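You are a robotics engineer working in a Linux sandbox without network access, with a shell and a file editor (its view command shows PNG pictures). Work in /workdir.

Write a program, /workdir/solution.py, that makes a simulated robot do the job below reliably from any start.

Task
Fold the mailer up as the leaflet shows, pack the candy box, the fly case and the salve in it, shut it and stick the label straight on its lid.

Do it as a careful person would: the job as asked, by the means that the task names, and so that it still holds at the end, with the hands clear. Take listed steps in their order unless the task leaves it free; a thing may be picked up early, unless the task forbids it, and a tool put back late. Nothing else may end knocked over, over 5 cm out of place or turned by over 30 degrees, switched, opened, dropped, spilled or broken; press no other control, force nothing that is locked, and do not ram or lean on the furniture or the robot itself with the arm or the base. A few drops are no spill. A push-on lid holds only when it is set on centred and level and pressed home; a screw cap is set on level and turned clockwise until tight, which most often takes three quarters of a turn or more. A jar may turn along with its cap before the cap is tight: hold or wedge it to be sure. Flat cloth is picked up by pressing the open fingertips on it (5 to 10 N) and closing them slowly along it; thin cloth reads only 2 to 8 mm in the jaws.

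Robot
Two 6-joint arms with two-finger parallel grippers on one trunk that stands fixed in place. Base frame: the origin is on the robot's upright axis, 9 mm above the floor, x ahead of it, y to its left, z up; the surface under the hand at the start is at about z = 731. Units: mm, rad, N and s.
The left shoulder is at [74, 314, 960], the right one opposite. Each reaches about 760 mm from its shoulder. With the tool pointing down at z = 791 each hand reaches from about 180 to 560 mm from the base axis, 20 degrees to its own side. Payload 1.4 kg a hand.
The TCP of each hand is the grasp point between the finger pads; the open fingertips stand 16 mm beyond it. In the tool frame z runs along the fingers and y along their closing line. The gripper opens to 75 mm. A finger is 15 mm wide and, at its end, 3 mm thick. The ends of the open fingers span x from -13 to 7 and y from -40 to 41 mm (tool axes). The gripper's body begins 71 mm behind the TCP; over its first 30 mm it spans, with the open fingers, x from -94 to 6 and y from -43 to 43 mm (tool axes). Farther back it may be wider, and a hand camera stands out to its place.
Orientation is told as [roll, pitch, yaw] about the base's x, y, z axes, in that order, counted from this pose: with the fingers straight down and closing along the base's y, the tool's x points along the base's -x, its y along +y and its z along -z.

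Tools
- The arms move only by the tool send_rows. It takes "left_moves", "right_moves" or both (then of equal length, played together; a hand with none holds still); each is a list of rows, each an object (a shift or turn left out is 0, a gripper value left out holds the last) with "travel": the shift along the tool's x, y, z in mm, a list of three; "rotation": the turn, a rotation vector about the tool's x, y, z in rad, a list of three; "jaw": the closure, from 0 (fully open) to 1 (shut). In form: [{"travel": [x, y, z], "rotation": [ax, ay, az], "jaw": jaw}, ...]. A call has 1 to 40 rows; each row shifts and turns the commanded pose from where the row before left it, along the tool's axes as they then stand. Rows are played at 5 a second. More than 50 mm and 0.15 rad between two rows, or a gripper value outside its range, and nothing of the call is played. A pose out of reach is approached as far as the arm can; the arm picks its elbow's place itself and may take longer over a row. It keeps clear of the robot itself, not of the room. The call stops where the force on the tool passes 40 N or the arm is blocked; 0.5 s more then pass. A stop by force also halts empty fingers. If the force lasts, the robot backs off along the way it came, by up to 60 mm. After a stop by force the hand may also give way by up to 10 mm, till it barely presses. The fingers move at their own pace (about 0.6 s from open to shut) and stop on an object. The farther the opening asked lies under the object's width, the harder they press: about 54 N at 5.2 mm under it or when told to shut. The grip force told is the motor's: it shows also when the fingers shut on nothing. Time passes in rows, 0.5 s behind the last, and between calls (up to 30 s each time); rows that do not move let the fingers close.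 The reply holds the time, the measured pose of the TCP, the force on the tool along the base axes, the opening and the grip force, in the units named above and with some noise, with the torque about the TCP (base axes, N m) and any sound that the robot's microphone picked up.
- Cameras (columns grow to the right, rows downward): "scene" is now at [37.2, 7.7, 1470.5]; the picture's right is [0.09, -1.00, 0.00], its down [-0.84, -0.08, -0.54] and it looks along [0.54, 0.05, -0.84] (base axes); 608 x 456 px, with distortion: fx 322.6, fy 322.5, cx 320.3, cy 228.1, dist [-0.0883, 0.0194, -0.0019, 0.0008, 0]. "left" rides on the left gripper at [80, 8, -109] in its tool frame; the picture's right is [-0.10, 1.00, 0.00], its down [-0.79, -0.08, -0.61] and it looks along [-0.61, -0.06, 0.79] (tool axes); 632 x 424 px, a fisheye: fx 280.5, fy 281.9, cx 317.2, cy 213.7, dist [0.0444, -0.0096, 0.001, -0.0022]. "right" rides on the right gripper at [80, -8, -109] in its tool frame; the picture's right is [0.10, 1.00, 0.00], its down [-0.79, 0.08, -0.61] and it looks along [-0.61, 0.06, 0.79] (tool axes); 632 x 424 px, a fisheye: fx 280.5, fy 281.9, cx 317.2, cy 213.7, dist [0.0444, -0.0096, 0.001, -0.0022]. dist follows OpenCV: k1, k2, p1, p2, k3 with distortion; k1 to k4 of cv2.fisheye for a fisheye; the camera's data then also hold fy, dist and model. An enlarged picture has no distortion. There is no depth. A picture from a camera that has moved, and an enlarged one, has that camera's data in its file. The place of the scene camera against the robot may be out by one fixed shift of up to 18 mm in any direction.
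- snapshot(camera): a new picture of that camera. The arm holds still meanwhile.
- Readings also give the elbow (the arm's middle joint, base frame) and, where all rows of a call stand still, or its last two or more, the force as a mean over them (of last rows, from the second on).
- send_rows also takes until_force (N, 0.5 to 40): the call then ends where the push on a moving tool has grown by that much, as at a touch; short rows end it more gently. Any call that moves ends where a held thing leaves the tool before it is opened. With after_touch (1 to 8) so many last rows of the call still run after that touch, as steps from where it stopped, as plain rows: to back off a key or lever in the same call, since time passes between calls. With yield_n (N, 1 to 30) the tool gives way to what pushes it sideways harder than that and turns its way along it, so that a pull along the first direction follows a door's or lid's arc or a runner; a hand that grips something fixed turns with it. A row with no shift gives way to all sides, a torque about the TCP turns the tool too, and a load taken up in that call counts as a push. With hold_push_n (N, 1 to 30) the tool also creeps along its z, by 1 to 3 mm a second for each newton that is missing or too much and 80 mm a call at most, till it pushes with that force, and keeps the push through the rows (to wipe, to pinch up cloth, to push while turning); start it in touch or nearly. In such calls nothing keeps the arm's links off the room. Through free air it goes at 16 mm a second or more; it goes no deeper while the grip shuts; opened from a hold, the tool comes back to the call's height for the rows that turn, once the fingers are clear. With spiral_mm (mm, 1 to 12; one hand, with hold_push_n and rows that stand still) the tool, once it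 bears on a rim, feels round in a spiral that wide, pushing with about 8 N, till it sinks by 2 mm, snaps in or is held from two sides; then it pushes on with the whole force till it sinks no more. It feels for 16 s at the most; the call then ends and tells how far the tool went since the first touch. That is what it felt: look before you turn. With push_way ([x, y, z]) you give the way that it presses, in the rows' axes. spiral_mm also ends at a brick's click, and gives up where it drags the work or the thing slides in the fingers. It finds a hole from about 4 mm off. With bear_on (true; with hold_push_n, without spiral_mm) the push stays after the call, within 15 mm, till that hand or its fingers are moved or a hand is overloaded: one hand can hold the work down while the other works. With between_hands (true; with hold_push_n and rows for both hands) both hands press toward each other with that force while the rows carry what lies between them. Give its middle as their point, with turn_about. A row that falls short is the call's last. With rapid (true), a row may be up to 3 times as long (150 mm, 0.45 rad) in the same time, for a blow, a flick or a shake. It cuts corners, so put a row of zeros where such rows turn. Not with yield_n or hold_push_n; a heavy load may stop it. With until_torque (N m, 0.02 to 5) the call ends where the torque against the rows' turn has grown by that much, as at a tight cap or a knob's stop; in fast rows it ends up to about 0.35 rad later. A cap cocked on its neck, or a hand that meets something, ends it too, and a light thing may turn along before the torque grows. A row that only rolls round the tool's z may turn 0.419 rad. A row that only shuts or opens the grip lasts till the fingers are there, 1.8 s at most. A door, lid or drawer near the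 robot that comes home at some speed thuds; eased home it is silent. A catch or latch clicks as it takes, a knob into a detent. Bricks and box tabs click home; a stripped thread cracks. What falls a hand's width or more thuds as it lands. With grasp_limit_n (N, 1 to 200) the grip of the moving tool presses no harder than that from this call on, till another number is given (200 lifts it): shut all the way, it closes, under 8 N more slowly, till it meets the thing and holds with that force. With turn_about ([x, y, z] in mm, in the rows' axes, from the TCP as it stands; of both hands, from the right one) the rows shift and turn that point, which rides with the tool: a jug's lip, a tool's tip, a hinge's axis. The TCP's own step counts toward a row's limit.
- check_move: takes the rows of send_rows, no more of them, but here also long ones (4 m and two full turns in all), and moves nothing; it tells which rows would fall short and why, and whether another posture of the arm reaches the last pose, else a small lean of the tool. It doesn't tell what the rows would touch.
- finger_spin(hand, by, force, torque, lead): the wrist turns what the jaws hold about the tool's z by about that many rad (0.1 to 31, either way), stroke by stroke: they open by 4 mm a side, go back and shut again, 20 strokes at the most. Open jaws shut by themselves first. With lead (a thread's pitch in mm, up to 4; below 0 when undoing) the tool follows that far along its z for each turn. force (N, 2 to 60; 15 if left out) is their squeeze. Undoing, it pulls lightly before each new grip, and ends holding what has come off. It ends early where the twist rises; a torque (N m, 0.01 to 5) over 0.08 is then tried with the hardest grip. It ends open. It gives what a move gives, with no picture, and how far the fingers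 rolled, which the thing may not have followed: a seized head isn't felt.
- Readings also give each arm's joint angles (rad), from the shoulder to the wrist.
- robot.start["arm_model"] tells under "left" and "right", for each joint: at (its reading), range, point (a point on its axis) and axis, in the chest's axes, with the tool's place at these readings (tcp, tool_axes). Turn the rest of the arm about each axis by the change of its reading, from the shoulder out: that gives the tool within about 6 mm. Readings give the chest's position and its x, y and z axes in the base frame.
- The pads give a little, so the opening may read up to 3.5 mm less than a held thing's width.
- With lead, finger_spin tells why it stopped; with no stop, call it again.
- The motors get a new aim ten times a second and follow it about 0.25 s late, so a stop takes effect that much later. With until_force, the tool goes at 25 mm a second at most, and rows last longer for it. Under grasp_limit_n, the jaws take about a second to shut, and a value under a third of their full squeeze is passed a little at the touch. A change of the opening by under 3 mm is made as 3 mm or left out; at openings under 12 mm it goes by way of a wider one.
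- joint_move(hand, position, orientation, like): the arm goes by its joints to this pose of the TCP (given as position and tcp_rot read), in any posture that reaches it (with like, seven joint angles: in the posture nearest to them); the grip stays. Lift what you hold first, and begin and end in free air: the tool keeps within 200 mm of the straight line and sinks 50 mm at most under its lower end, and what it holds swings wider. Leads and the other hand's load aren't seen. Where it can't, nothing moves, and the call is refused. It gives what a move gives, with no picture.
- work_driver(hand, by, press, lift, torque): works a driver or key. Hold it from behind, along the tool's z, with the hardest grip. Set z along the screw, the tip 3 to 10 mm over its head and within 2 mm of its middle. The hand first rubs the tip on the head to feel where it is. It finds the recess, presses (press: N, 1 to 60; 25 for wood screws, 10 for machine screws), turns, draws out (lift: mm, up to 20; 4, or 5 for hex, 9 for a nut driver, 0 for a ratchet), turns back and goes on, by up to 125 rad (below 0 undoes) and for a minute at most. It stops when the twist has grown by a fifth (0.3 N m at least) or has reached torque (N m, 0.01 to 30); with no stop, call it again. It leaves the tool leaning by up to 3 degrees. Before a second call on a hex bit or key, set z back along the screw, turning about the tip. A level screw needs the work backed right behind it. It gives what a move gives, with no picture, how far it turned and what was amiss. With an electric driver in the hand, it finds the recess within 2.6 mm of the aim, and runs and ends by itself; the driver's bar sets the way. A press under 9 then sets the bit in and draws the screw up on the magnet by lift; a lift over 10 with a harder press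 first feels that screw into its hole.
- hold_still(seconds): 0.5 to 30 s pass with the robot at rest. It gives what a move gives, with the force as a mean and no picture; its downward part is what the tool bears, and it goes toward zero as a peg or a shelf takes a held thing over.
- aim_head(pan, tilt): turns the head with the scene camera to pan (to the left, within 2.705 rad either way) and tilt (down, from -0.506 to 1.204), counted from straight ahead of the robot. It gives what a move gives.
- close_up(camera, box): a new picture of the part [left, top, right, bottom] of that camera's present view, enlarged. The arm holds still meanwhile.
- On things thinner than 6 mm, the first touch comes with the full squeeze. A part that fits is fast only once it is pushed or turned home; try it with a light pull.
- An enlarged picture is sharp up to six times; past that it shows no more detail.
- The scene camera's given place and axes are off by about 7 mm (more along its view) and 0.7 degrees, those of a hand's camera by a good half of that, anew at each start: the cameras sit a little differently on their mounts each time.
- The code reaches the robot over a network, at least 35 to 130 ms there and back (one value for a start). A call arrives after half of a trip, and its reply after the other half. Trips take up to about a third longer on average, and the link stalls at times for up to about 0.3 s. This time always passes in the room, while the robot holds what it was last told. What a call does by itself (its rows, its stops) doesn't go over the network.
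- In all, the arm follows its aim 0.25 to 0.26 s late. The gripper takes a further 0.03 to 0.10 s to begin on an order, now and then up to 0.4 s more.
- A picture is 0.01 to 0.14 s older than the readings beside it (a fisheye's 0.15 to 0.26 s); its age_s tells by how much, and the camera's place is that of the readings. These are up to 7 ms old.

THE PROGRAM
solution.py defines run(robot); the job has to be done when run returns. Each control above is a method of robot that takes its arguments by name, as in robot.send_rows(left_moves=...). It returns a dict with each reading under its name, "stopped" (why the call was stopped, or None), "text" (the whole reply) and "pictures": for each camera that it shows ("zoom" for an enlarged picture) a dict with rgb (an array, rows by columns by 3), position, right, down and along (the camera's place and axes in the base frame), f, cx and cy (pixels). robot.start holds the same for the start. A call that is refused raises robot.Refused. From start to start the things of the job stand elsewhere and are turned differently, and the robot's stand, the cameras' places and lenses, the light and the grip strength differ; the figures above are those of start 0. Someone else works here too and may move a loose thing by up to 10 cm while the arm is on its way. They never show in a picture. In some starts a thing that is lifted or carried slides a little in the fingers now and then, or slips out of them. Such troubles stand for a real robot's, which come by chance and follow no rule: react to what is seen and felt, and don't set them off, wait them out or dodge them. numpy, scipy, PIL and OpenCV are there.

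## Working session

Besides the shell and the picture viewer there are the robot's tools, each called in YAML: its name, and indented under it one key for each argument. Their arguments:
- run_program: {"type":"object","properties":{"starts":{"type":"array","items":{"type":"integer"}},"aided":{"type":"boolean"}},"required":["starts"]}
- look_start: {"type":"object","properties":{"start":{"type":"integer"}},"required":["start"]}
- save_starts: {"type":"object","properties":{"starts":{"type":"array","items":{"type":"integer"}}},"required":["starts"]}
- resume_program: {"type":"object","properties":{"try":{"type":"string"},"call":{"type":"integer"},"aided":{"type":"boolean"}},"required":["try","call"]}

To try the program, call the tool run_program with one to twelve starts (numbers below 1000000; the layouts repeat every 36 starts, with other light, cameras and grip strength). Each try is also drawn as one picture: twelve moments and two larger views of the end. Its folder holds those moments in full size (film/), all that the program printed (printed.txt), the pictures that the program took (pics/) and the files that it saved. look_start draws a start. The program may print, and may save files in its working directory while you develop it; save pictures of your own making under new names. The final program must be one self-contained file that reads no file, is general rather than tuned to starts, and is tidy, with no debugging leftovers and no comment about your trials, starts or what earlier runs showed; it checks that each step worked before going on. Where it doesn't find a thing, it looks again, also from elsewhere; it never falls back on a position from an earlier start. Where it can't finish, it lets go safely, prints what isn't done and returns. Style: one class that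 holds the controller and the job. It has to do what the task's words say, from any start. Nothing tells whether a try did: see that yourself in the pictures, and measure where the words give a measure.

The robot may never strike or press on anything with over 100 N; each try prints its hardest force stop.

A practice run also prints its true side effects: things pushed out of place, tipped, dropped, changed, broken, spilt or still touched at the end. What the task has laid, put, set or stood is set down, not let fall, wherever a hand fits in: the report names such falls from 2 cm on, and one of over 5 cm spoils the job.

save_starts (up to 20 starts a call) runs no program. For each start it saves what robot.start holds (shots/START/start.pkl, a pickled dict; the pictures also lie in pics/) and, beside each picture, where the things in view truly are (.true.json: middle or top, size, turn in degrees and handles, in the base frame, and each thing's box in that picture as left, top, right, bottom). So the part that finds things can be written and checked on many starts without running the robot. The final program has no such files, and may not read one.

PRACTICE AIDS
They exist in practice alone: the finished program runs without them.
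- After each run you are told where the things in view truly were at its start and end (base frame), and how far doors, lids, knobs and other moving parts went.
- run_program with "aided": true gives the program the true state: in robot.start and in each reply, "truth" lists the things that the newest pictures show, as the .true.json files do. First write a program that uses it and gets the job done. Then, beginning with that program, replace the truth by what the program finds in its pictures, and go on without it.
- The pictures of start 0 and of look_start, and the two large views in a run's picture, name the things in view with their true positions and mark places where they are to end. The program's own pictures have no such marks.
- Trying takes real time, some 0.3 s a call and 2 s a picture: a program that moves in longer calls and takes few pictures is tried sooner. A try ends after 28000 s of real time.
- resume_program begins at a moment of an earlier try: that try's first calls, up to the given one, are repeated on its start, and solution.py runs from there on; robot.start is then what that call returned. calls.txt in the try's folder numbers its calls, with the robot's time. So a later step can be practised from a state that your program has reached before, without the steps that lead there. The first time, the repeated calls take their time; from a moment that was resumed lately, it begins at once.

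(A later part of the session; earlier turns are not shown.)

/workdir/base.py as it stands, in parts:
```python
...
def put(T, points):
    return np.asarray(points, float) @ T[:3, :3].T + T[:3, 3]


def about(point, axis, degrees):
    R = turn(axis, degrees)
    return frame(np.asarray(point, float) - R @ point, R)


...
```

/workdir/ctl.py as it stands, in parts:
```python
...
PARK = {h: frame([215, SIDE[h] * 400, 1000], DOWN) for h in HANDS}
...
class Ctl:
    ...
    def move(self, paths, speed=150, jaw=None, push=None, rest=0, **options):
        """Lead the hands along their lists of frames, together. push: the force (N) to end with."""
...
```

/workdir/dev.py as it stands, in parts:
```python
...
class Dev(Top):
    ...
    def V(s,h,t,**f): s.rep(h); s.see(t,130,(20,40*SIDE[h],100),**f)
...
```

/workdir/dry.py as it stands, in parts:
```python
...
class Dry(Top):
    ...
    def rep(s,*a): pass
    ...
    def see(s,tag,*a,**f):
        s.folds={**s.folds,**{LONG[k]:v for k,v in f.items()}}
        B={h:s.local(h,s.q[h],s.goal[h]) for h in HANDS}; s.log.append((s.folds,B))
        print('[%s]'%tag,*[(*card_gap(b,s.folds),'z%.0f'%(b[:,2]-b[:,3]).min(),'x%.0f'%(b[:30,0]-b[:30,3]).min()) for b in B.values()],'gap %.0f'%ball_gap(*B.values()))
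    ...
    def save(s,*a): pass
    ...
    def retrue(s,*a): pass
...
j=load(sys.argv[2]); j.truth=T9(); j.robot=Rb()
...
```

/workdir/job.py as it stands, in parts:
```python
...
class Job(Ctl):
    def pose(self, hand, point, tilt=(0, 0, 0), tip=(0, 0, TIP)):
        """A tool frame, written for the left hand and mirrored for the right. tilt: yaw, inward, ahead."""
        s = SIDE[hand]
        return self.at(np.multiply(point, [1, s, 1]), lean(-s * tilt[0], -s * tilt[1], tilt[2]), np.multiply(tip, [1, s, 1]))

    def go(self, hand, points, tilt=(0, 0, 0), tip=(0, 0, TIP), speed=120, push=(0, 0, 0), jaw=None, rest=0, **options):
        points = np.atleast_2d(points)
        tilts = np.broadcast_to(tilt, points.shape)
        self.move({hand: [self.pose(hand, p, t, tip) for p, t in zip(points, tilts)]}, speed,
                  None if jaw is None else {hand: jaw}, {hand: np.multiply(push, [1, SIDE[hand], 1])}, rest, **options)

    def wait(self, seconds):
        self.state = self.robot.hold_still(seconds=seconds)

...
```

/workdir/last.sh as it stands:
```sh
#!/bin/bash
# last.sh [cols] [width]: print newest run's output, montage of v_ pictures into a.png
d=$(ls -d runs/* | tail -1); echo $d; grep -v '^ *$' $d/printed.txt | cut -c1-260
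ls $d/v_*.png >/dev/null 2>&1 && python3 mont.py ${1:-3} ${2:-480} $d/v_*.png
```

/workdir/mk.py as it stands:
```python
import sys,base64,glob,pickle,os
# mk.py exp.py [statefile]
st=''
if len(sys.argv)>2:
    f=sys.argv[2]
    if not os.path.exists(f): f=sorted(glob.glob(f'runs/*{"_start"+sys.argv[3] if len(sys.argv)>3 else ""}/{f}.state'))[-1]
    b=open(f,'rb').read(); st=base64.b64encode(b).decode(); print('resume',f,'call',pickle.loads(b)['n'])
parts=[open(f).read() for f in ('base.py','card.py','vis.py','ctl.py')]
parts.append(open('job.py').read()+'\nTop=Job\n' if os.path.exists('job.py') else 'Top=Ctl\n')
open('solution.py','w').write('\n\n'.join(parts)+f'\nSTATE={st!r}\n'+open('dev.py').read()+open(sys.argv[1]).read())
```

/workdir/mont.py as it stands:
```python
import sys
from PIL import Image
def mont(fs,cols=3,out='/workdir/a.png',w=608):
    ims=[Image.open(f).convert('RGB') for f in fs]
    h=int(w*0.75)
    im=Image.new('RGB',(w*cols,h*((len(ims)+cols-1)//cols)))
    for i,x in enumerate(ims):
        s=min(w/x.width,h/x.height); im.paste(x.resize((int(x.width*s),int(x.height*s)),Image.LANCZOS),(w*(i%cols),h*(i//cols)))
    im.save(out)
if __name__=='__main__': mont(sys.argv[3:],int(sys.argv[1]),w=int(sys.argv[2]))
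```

resume_program:
  try: "064_start29"
  call: 612
  aided: true

```text
start 29: the program ran to its end; ended at 941 s after 79 calls; force stops 0; side effects: none; picture: runs/067_start29/film.png
truly, at the start (base frame, mm): mailer middle [408.0, -18.0, 734.0], turned -73.0 degrees; candy box middle [336.0, 391.0, 741.0], turned 1.0 degrees; mailer inside top [412.0, -16.0, 735.0], turned -73.0 degrees; fly case middle [482.0, 298.0, 741.0], turned -116.0 degrees; salve middle [434.0, 437.0, 741.0], turned -89.0 degrees; label middle [574.0, -238.0, 807.0], turned -118.0 degrees; mailer left inner wall middle [354.0, 161.0, 734.0], turned to -0.0 degrees (shut 90.0, open 0.0); mailer left wall top middle [363.0, 131.0, 734.0], turned to -0.0 degrees (shut 90.0, open 0.0); mailer left outer wall middle [372.0, 100.0, 734.0], turned to -0.0 degrees (shut 90.0, open 0.0); mailer left front ear middle [300.0, 67.0, 734.0], turned to -0.0 degrees (shut 90.0, open 0.0); mailer left back ear middle [451.0, 113.0, 734.0], turned to 0.0 degrees (shut 90.0, open 0.0); mailer left lid wing middle [531.0, 128.0, 734.0], turned to 0.0 degrees (shut 90.0, open 0.0); mailer right front ear middle [365.0, -148.0, 734.0], turned to -0.0 degrees (shut 90.0, open 0.0); mailer right inner wall middle [462.0, -196.0, 734.0], turned to -0.0 degrees (shut 90.0, open 0.0); mailer right wall top middle [453.0, -166.0, 734.0], turned to -0.0 degrees (shut 90.0, open 0.0); mailer front wall middle [331.0, -41.0, 734.0], turned to 0.0 degrees (shut 90.0, open 0.0)
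truly, at the end (base frame, mm): mailer middle [417.0, -4.0, 734.0], turned -106.0 degrees; candy box middle [426.0, -22.0, 744.0], turned -104.0 degrees; mailer inside top [420.0, -5.0, 735.0], turned -106.0 degrees; fly case middle [427.0, 6.0, 761.0], turned 77.0 degrees; salve middle [440.0, 45.0, 744.0], turned 138.0 degrees; label middle [574.0, -238.0, 807.0], turned -118.0 degrees; mailer right lid wing middle [393.0, -81.0, 806.0], turned to 93.7 degrees (shut 90.0, open 0.0); mailer right wall top middle [392.0, -91.0, 792.0], turned to 84.8 degrees (shut 90.0, open 0.0); mailer left lid wing middle [436.0, 75.0, 806.0], turned to 92.5 degrees (shut 90.0, open 0.0); mailer left wall top middle [441.0, 83.0, 792.0], turned to 86.0 degrees (shut 90.0, open 0.0); mailer right outer wall middle [391.0, -94.0, 763.0], turned to 89.5 degrees (shut 90.0, open 0.0); mailer left front ear middle [413.0, 91.0, 761.0], turned to 89.5 degrees (shut 90.0, open 0.0); mailer right inner wall middle [393.0, -87.0, 764.0], turned to 94.4 degrees (shut 90.0, open 0.0); mailer right front ear middle [365.0, -83.0, 761.0], turned to 89.5 degrees (shut 90.0, open 0.0); mailer left outer wall middle [442.0, 86.0, 763.0], turned to 89.5 degrees (shut 90.0, open 0.0); mailer left inner wall middle [440.0, 80.0, 764.0], turned to 93.3 degrees (shut 90.0, open 0.0)
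truly, parts that move: mailer left inner wall turns from 90 (shut) to 0 (open) degrees: -0 at the start, -0 to 93.3 on the way, 93.3 at the end; mailer left wall top turns from 90 (shut) to 0 (open) degrees: -0 at the start, -0 to 87.6 on the way, 86 at the end; mailer left outer wall turns from 90 (shut) to 0 (open) degrees: -0 at the start, -0 to 89.8 on the way, 89.5 at the end; mailer left front ear turns from 90 (shut) to 0 (open) degrees: -0 at the start, -0 to 89.5 on the way, 89.5 at the end; mailer left back ear turns from 90 (shut) to 0 (open) degrees: 0 at the start, 0 to 89.5 on the way, 89.4 at the end; mailer left lid wing turns from 90 (shut) to 0 (open) degrees: 0 at the start, 0 to 92.6 on the way, 92.5 at the end; mailer right front ear turns from 90 (shut) to 0 (open) degrees: -0 at the start, -0 to 89.5 on the way, 89.5 at the end; mailer right inner wall turns from 90 (shut) to 0 (open) degrees: -0 at the start, -0 to 94.4 on the way, 94.4 at the end
```

```bash
cd /workdir && ./last.sh 8 200
```

```text
runs/067_start29
[true] 851 
[s] 851 
 R 18,31,178 err 1,0,1 F -2,3,2 w 2.2 g60 [broke] 860 tuck=67
 R 11,29,167 err -1,-1,2 F 0,3,9 w 16.6 g3 [p] 862 lid=6
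 R 5,28,149 err -2,-3,-1 F 0,-1,9 w 28.1 g2 [p] 863 tuck=98
 R 4,29,134 err -1,-2,-2 F -1,-1,7 w 38.2 g2 [p] 864 tuck=116
 R 5,29,134 err -1,-2,-2 F -0,-1,7 w 38.2 g2 [held] 867 
 R -15,66,178 err -2,1,-1 F 2,-2,-2 w 37.8 g0 [rel] 870 tuck=65
 R -14,50,221 err -1,0,-2 F -6,2,-2 w 50.0 g0 [above] 873 lid=2
 R -10,32,167 err -3,3,-6 F 2,-1,3 w 49.7 g0 [p] 875 lid=4 tuck=83
 R -9,32,152 err -1,3,-8 F -2,-0,5 w 49.7 g0 [p] 877 tuck=110
 R 1,32,142 err 2,3,-5 F 1,-1,6 w 39.6 g0 [p] 878 tuck=133
 R -1,32,127 err -13,3,-9 F -6,2,3 w 30.6 g0 [p] 879 tuck=141
 R 41,33,119 err -27,4,-8 F -5,1,1 w 22.3 g0 [sq] 882 lid=-10 tuck=166
 R 44,32,121 err -21,3,-6 F 0,-1,1 w 17.3 g0 [sq] 883 lid=-8
 R 46,34,120 err -19,5,-7 F 1,-0,1 w 17.3 g0 [held] 889 
 R 19,114,202 err -1,-0,-2 F -0,-2,-1 w 50.0 g0 [rel] 893 lid=-1
[true] 897 tuck=100 y=1
SAVED a call 654
 R 85,25,174 err -2,1,-2 F -3,4,1 w 0.0 g45 [above] 902 
 R 81,29,156 err 2,5,3 F 0,1,6 w 0.0 g44 [on] 903 
 R 60,25,157 err -5,1,5 F 2,-1,12 w 0.0 g45 [lid] 904 B=91 lid=8
 R 42,24,151 err -2,0,4 F 0,-0,9 w 0.0 g45 [lid] 906 lid=16
 R 24,23,142 err -0,-0,5 F 2,-2,5 w 0.0 g44 [lid] 907 lid=27
 R -0,26,120 err -7,3,-4 F 2,-1,3 w 0.0 g45 [lid] 909 lid=45
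 R -7,31,104 err -1,8,-7 F 1,2,3 w 0.0 g44 [lid] 910 lid=56
SAVED b call 668
   gap 53 reach 79
 L -95,51,30 err -25,21,-58 F -1,-0,5 w 0.0 g46 [near] 915 x=419
   gap 50 reach 69
 R -16,35,93 err -9,12,-17 F 1,2,2 w 0.0 g45  L -66,42,46 err -16,12,-43 F -4,0,-4 w 0.0 g46 [in] 916 lid=62 tuck=98 x=411 y=-2 yaw=-11
   gap 51 reach 46
 R -17,33,93 err -9,11,-15 F 2,1,5 w 0.0 g44  L -53,47,48 err -11,16,-39 F -3,3,-2 w 0.0 g46 [in] 918 lid=64 x=417 y=-4 yaw=-16
   gap 53 reach 59
  ! left hand out of reach, approached as far as the arm can: row 2 (row 2: the arm would meet the robot's body; short by 3.0 mm and 0.0 rad)
 R -22,30,86 err -9,7,-12 F 2,-1,5 w 0.0 g45  L -54,52,37 err -9,22,-43 F 0,1,1 w 0.0 g46 [in] 919 lid=72 tuck=91
   gap 57 reach 79
  ! left hand out of reach, approached as far as the arm can: row 1 (row 1: the arm would meet the robot's body; short by 14.0 mm and 0.035 rad)
 R -23,30,84 err -3,7,-4 F 1,-0,4 w 0.0 g45  L -55,52,35 err -7,21,-36 F 0,0,2 w 0.0 g46 [in] 920 lid=74 tuck=89
   gap 59 reach 108
 L -43,189,151 err 7,-1,21 F -4,1,-2 w 0.0 g46 [off] 925 
SAVED c call 680
 R -18,34,76 err -1,8,-2 F -0,0,5 w 0.0 g44 [shut] 927 lid=80 tuck=80
 R -12,26,74 err 7,0,9 F 1,-0,7 w 0.0 g45 [shut] 928 lid=82 tuck=75
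 R -14,27,72 err 5,1,7 F 1,-0,13 w 0.0 g45 [shut] 930 lid=85 tuck=63
  ! right hand out of reach, approached as far as the arm can: row 1 (row 1: the arm would meet the robot's body; short by 18.0 mm and 0.052 rad)
 R -14,27,72 err 5,1,7 F 3,-1,15 w 0.0 g45 [shut] 931 tuck=60
 R -39,194,158 err 6,-7,13 F 2,-2,0 w 0.0 g45 [end] 940 
SAVED d call 691
```

View /workdir/a.png

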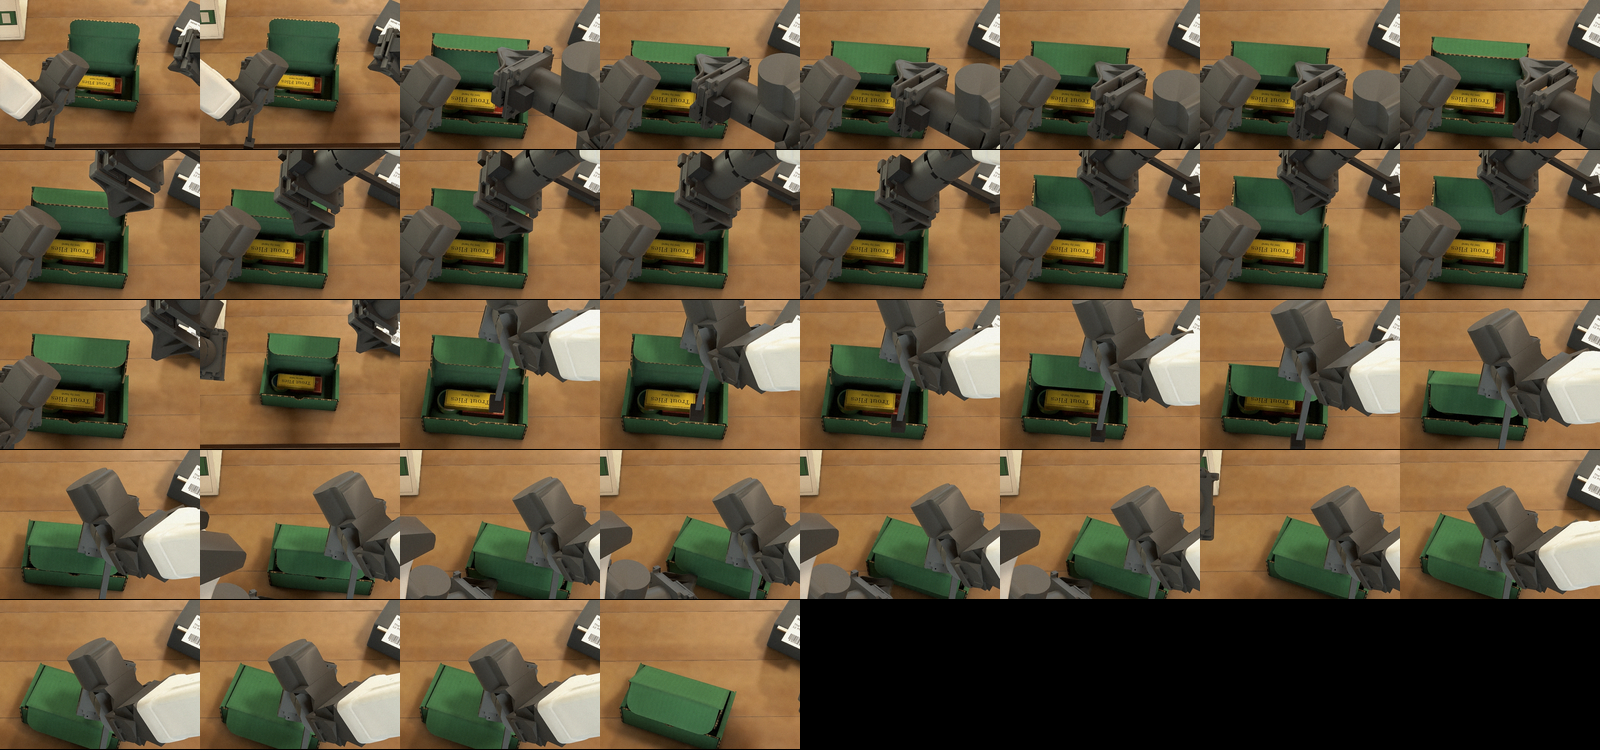

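```bash
cd /workdir; cat > e.py <<'E'
def exp(j):
    L,R='left','right'
    j.see('s',F=90,B=90,Lo=90,Lt=90,Li=90,Ro=90,Rt=90,Ri=90,Lfe=90,Lbe=90,Rfe=90,Rbe=90,Lw=92,Rw=92,tuck=100)
    def lid(a): return about([52,0,58],[0,-1,0],a)
    def fold(a): return put(lid(a),(55,10,159))
    def ta(a): return (0,25,np.interp(a,[0,60,90],[58,42,30]))
    E=(7,0,-6); G=(90,58,35); C=(7,0,16)
    j.go(R,[fold(0)+(-30,30,60),fold(0)+(8,0,22)],ta(0),E,jaw=0)
    j.go(R,fold(0),ta(0),E,40,(0,0,-4))
    for a,f in ((8,(-2,0,-9)),(20,(-1,0,-8)),(32,(0,0,-5.5)),(42,(0,0,-3.5)),(52,(0,0,-2.5))):
        j.go(R,fold(a),ta(a),E,40,f); j.V(R,'lid',lid=a)
    j.go(L,[(-80,90,110),(-70,20,88)],G,C,jaw=0); j.V(L,'near')
    j.save('b')
    for a,x,z,f in ((53,-45,88,1),(55,-37,86,2),(62,-40,77,2),(69,-43,68,1.5)):
        j.move({L:j.pose(L,(x,20,z),G,C),R:j.pose(R,fold(a),ta(a),E)},40,push={L:(f,0,0),R:(-f/2,0,-3)}); j.rep(R); j.V(L,'in',lid=a)
    j.go(L,[(-70,30,78),(-50,190,130)],G,C); j.V(L,'off')
    for a,f in ((80,3),(90,4),(90,10),(90,16)):
        j.go(R,put(lid(a),(54,10,135)),ta(a),C,40,(0,0,-f),rest=2); j.V(R,'shut',lid=a)
    j.go(R,[(-24,10,65),(-30,30,100),(-30,200,140)],ta(90),C); j.wait(5); j.V(R,'end')
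    j.move(PARK,220); j.retrue()
    j.save('d')
E
python3 dry.py e.py runs/067_start29/a.state | cut -c1-120 | tail -14; python3 mk.py e.py runs/067_start29/a.state
```

```text
[lid] (107, 'lid', 15, 'z154', 'x-213') (7, 'lid', 11, 'z132', 'x-170') gap 137
[lid] (109, 'lid', 15, 'z154', 'x-213') (8, 'lid', 11, 'z125', 'x-181') gap 138
[near] (43, 'tuck', 11, 'z59', 'x-207') (8, 'lid', 11, 'z125', 'x-181') gap 31
[in] (19, 'tuck', 11, 'z59', 'x-182') (7, 'lid', 11, 'z124', 'x-183') gap 15
[in] (11, 'tuck', 11, 'z58', 'x-174') (7, 'lid', 11, 'z122', 'x-186') gap 13
[in] (10, 'tuck', 11, 'z49', 'x-177') (8, 'lid', 11, 'z114', 'x-191') gap 14
[in] (9, 'tuck', 11, 'z40', 'x-180') (7, 'lid', 11, 'z103', 'x-195') gap 14
[off] (125, 'lid', 15, 'z101', 'x-187') (7, 'lid', 11, 'z103', 'x-195') gap 178
[shut] (136, 'lid', 15, 'z101', 'x-187') (20, 'lid', 11, 'z96', 'x-185') gap 187
[shut] (139, 'left outer', 15, 'z101', 'x-187') (23, 'lid', 11, 'z82', 'x-181') gap 189
[shut] (139, 'left outer', 15, 'z101', 'x-187') (20, 'lid', 11, 'z80', 'x-183') gap 191
[shut] (139, 'left outer', 15, 'z101', 'x-187') (17, 'lid', 11, 'z76', 'x-186') gap 194
[end] (139, 'left outer', 15, 'z101', 'x-187') (157, 'right outer', 11, 'z164', 'x-185') gap 377
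time 33.2
resume runs/067_start29/a.state call 654
```

```bash
cd /workdir && ls && cat e.py && cat last.sh
```

```text
a.png
an1.py
an2.py
an3.py
an4.py
an5.py
b.png
base.py
cal_all.pkl
card.py
ctl.py
dev.py
dry.py
e.py
e1.py
geo.py
job.py
last.sh
m0.png
m1.png
m2.png
mk.py
mont.py
off.py
pics
rect.py
runs
shots
solution.py
start0
summ.py
t.py
t2.py
top.py
vis.py
def exp(j):
    L,R='left','right'
    j.see('s',F=90,B=90,Lo=90,Lt=90,Li=90,Ro=90,Rt=90,Ri=90,Lfe=90,Lbe=90,Rfe=90,Rbe=90,Lw=92,Rw=92,tuck=100)
    def lid(a): return about([52,0,58],[0,-1,0],a)
    def fold(a): return put(lid(a),(55,10,159))
    def ta(a): return (0,25,np.interp(a,[0,60,90],[58,42,30]))
    E=(7,0,-6); G=(90,58,35); C=(7,0,16)
    j.go(R,[fold(0)+(-30,30,60),fold(0)+(8,0,22)],ta(0),E,jaw=0)
    j.go(R,fold(0),ta(0),E,40,(0,0,-4))
    for a,f in ((8,(-2,0,-9)),(20,(-1,0,-8)),(32,(0,0,-5.5)),(42,(0,0,-3.5)),(52,(0,0,-2.5))):
        j.go(R,fold(a),ta(a),E,40,f); j.V(R,'lid',lid=a)
    j.go(L,[(-80,90,110),(-70,20,88)],G,C,jaw=0); j.V(L,'near')
    j.save('b')
    for a,x,z,f in ((53,-45,88,1),(55,-37,86,2),(62,-40,77,2),(69,-43,68,1.5)):
        j.move({L:j.pose(L,(x,20,z),G,C),R:j.pose(R,fold(a),ta(a),E)},40,push={L:(f,0,0),R:(-f/2,0,-3)}); j.rep(R); j.V(L,'in',lid=a)
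    j.go(L,[(-70,30,78),(-50,190,130)],G,C); j.V(L,'off')
    for a,f in ((80,3),(90,4),(90,10),(90,16)):
        j.go(R,put(lid(a),(54,10,135)),ta(a),C,40,(0,0,-f),rest=2); j.V(R,'shut',lid=a)
    j.go(R,[(-24,10,65),(-30,30,100),(-30,200,140)],ta(90),C); j.wait(5); j.V(R,'end')
    j.move(PARK,220); j.retrue()
    j.save('d')
#!/bin/bash
# last.sh [cols] [width]: print newest run's output, montage of v_ pictures into a.png
d=$(ls -d runs/* | tail -1); echo $d; grep -v '^ *$' $d/printed.txt | cut -c1-260
ls $d/v_*.png >/dev/null 2>&1 && python3 mont.py ${1:-3} ${2:-480} $d/v_*.png
```

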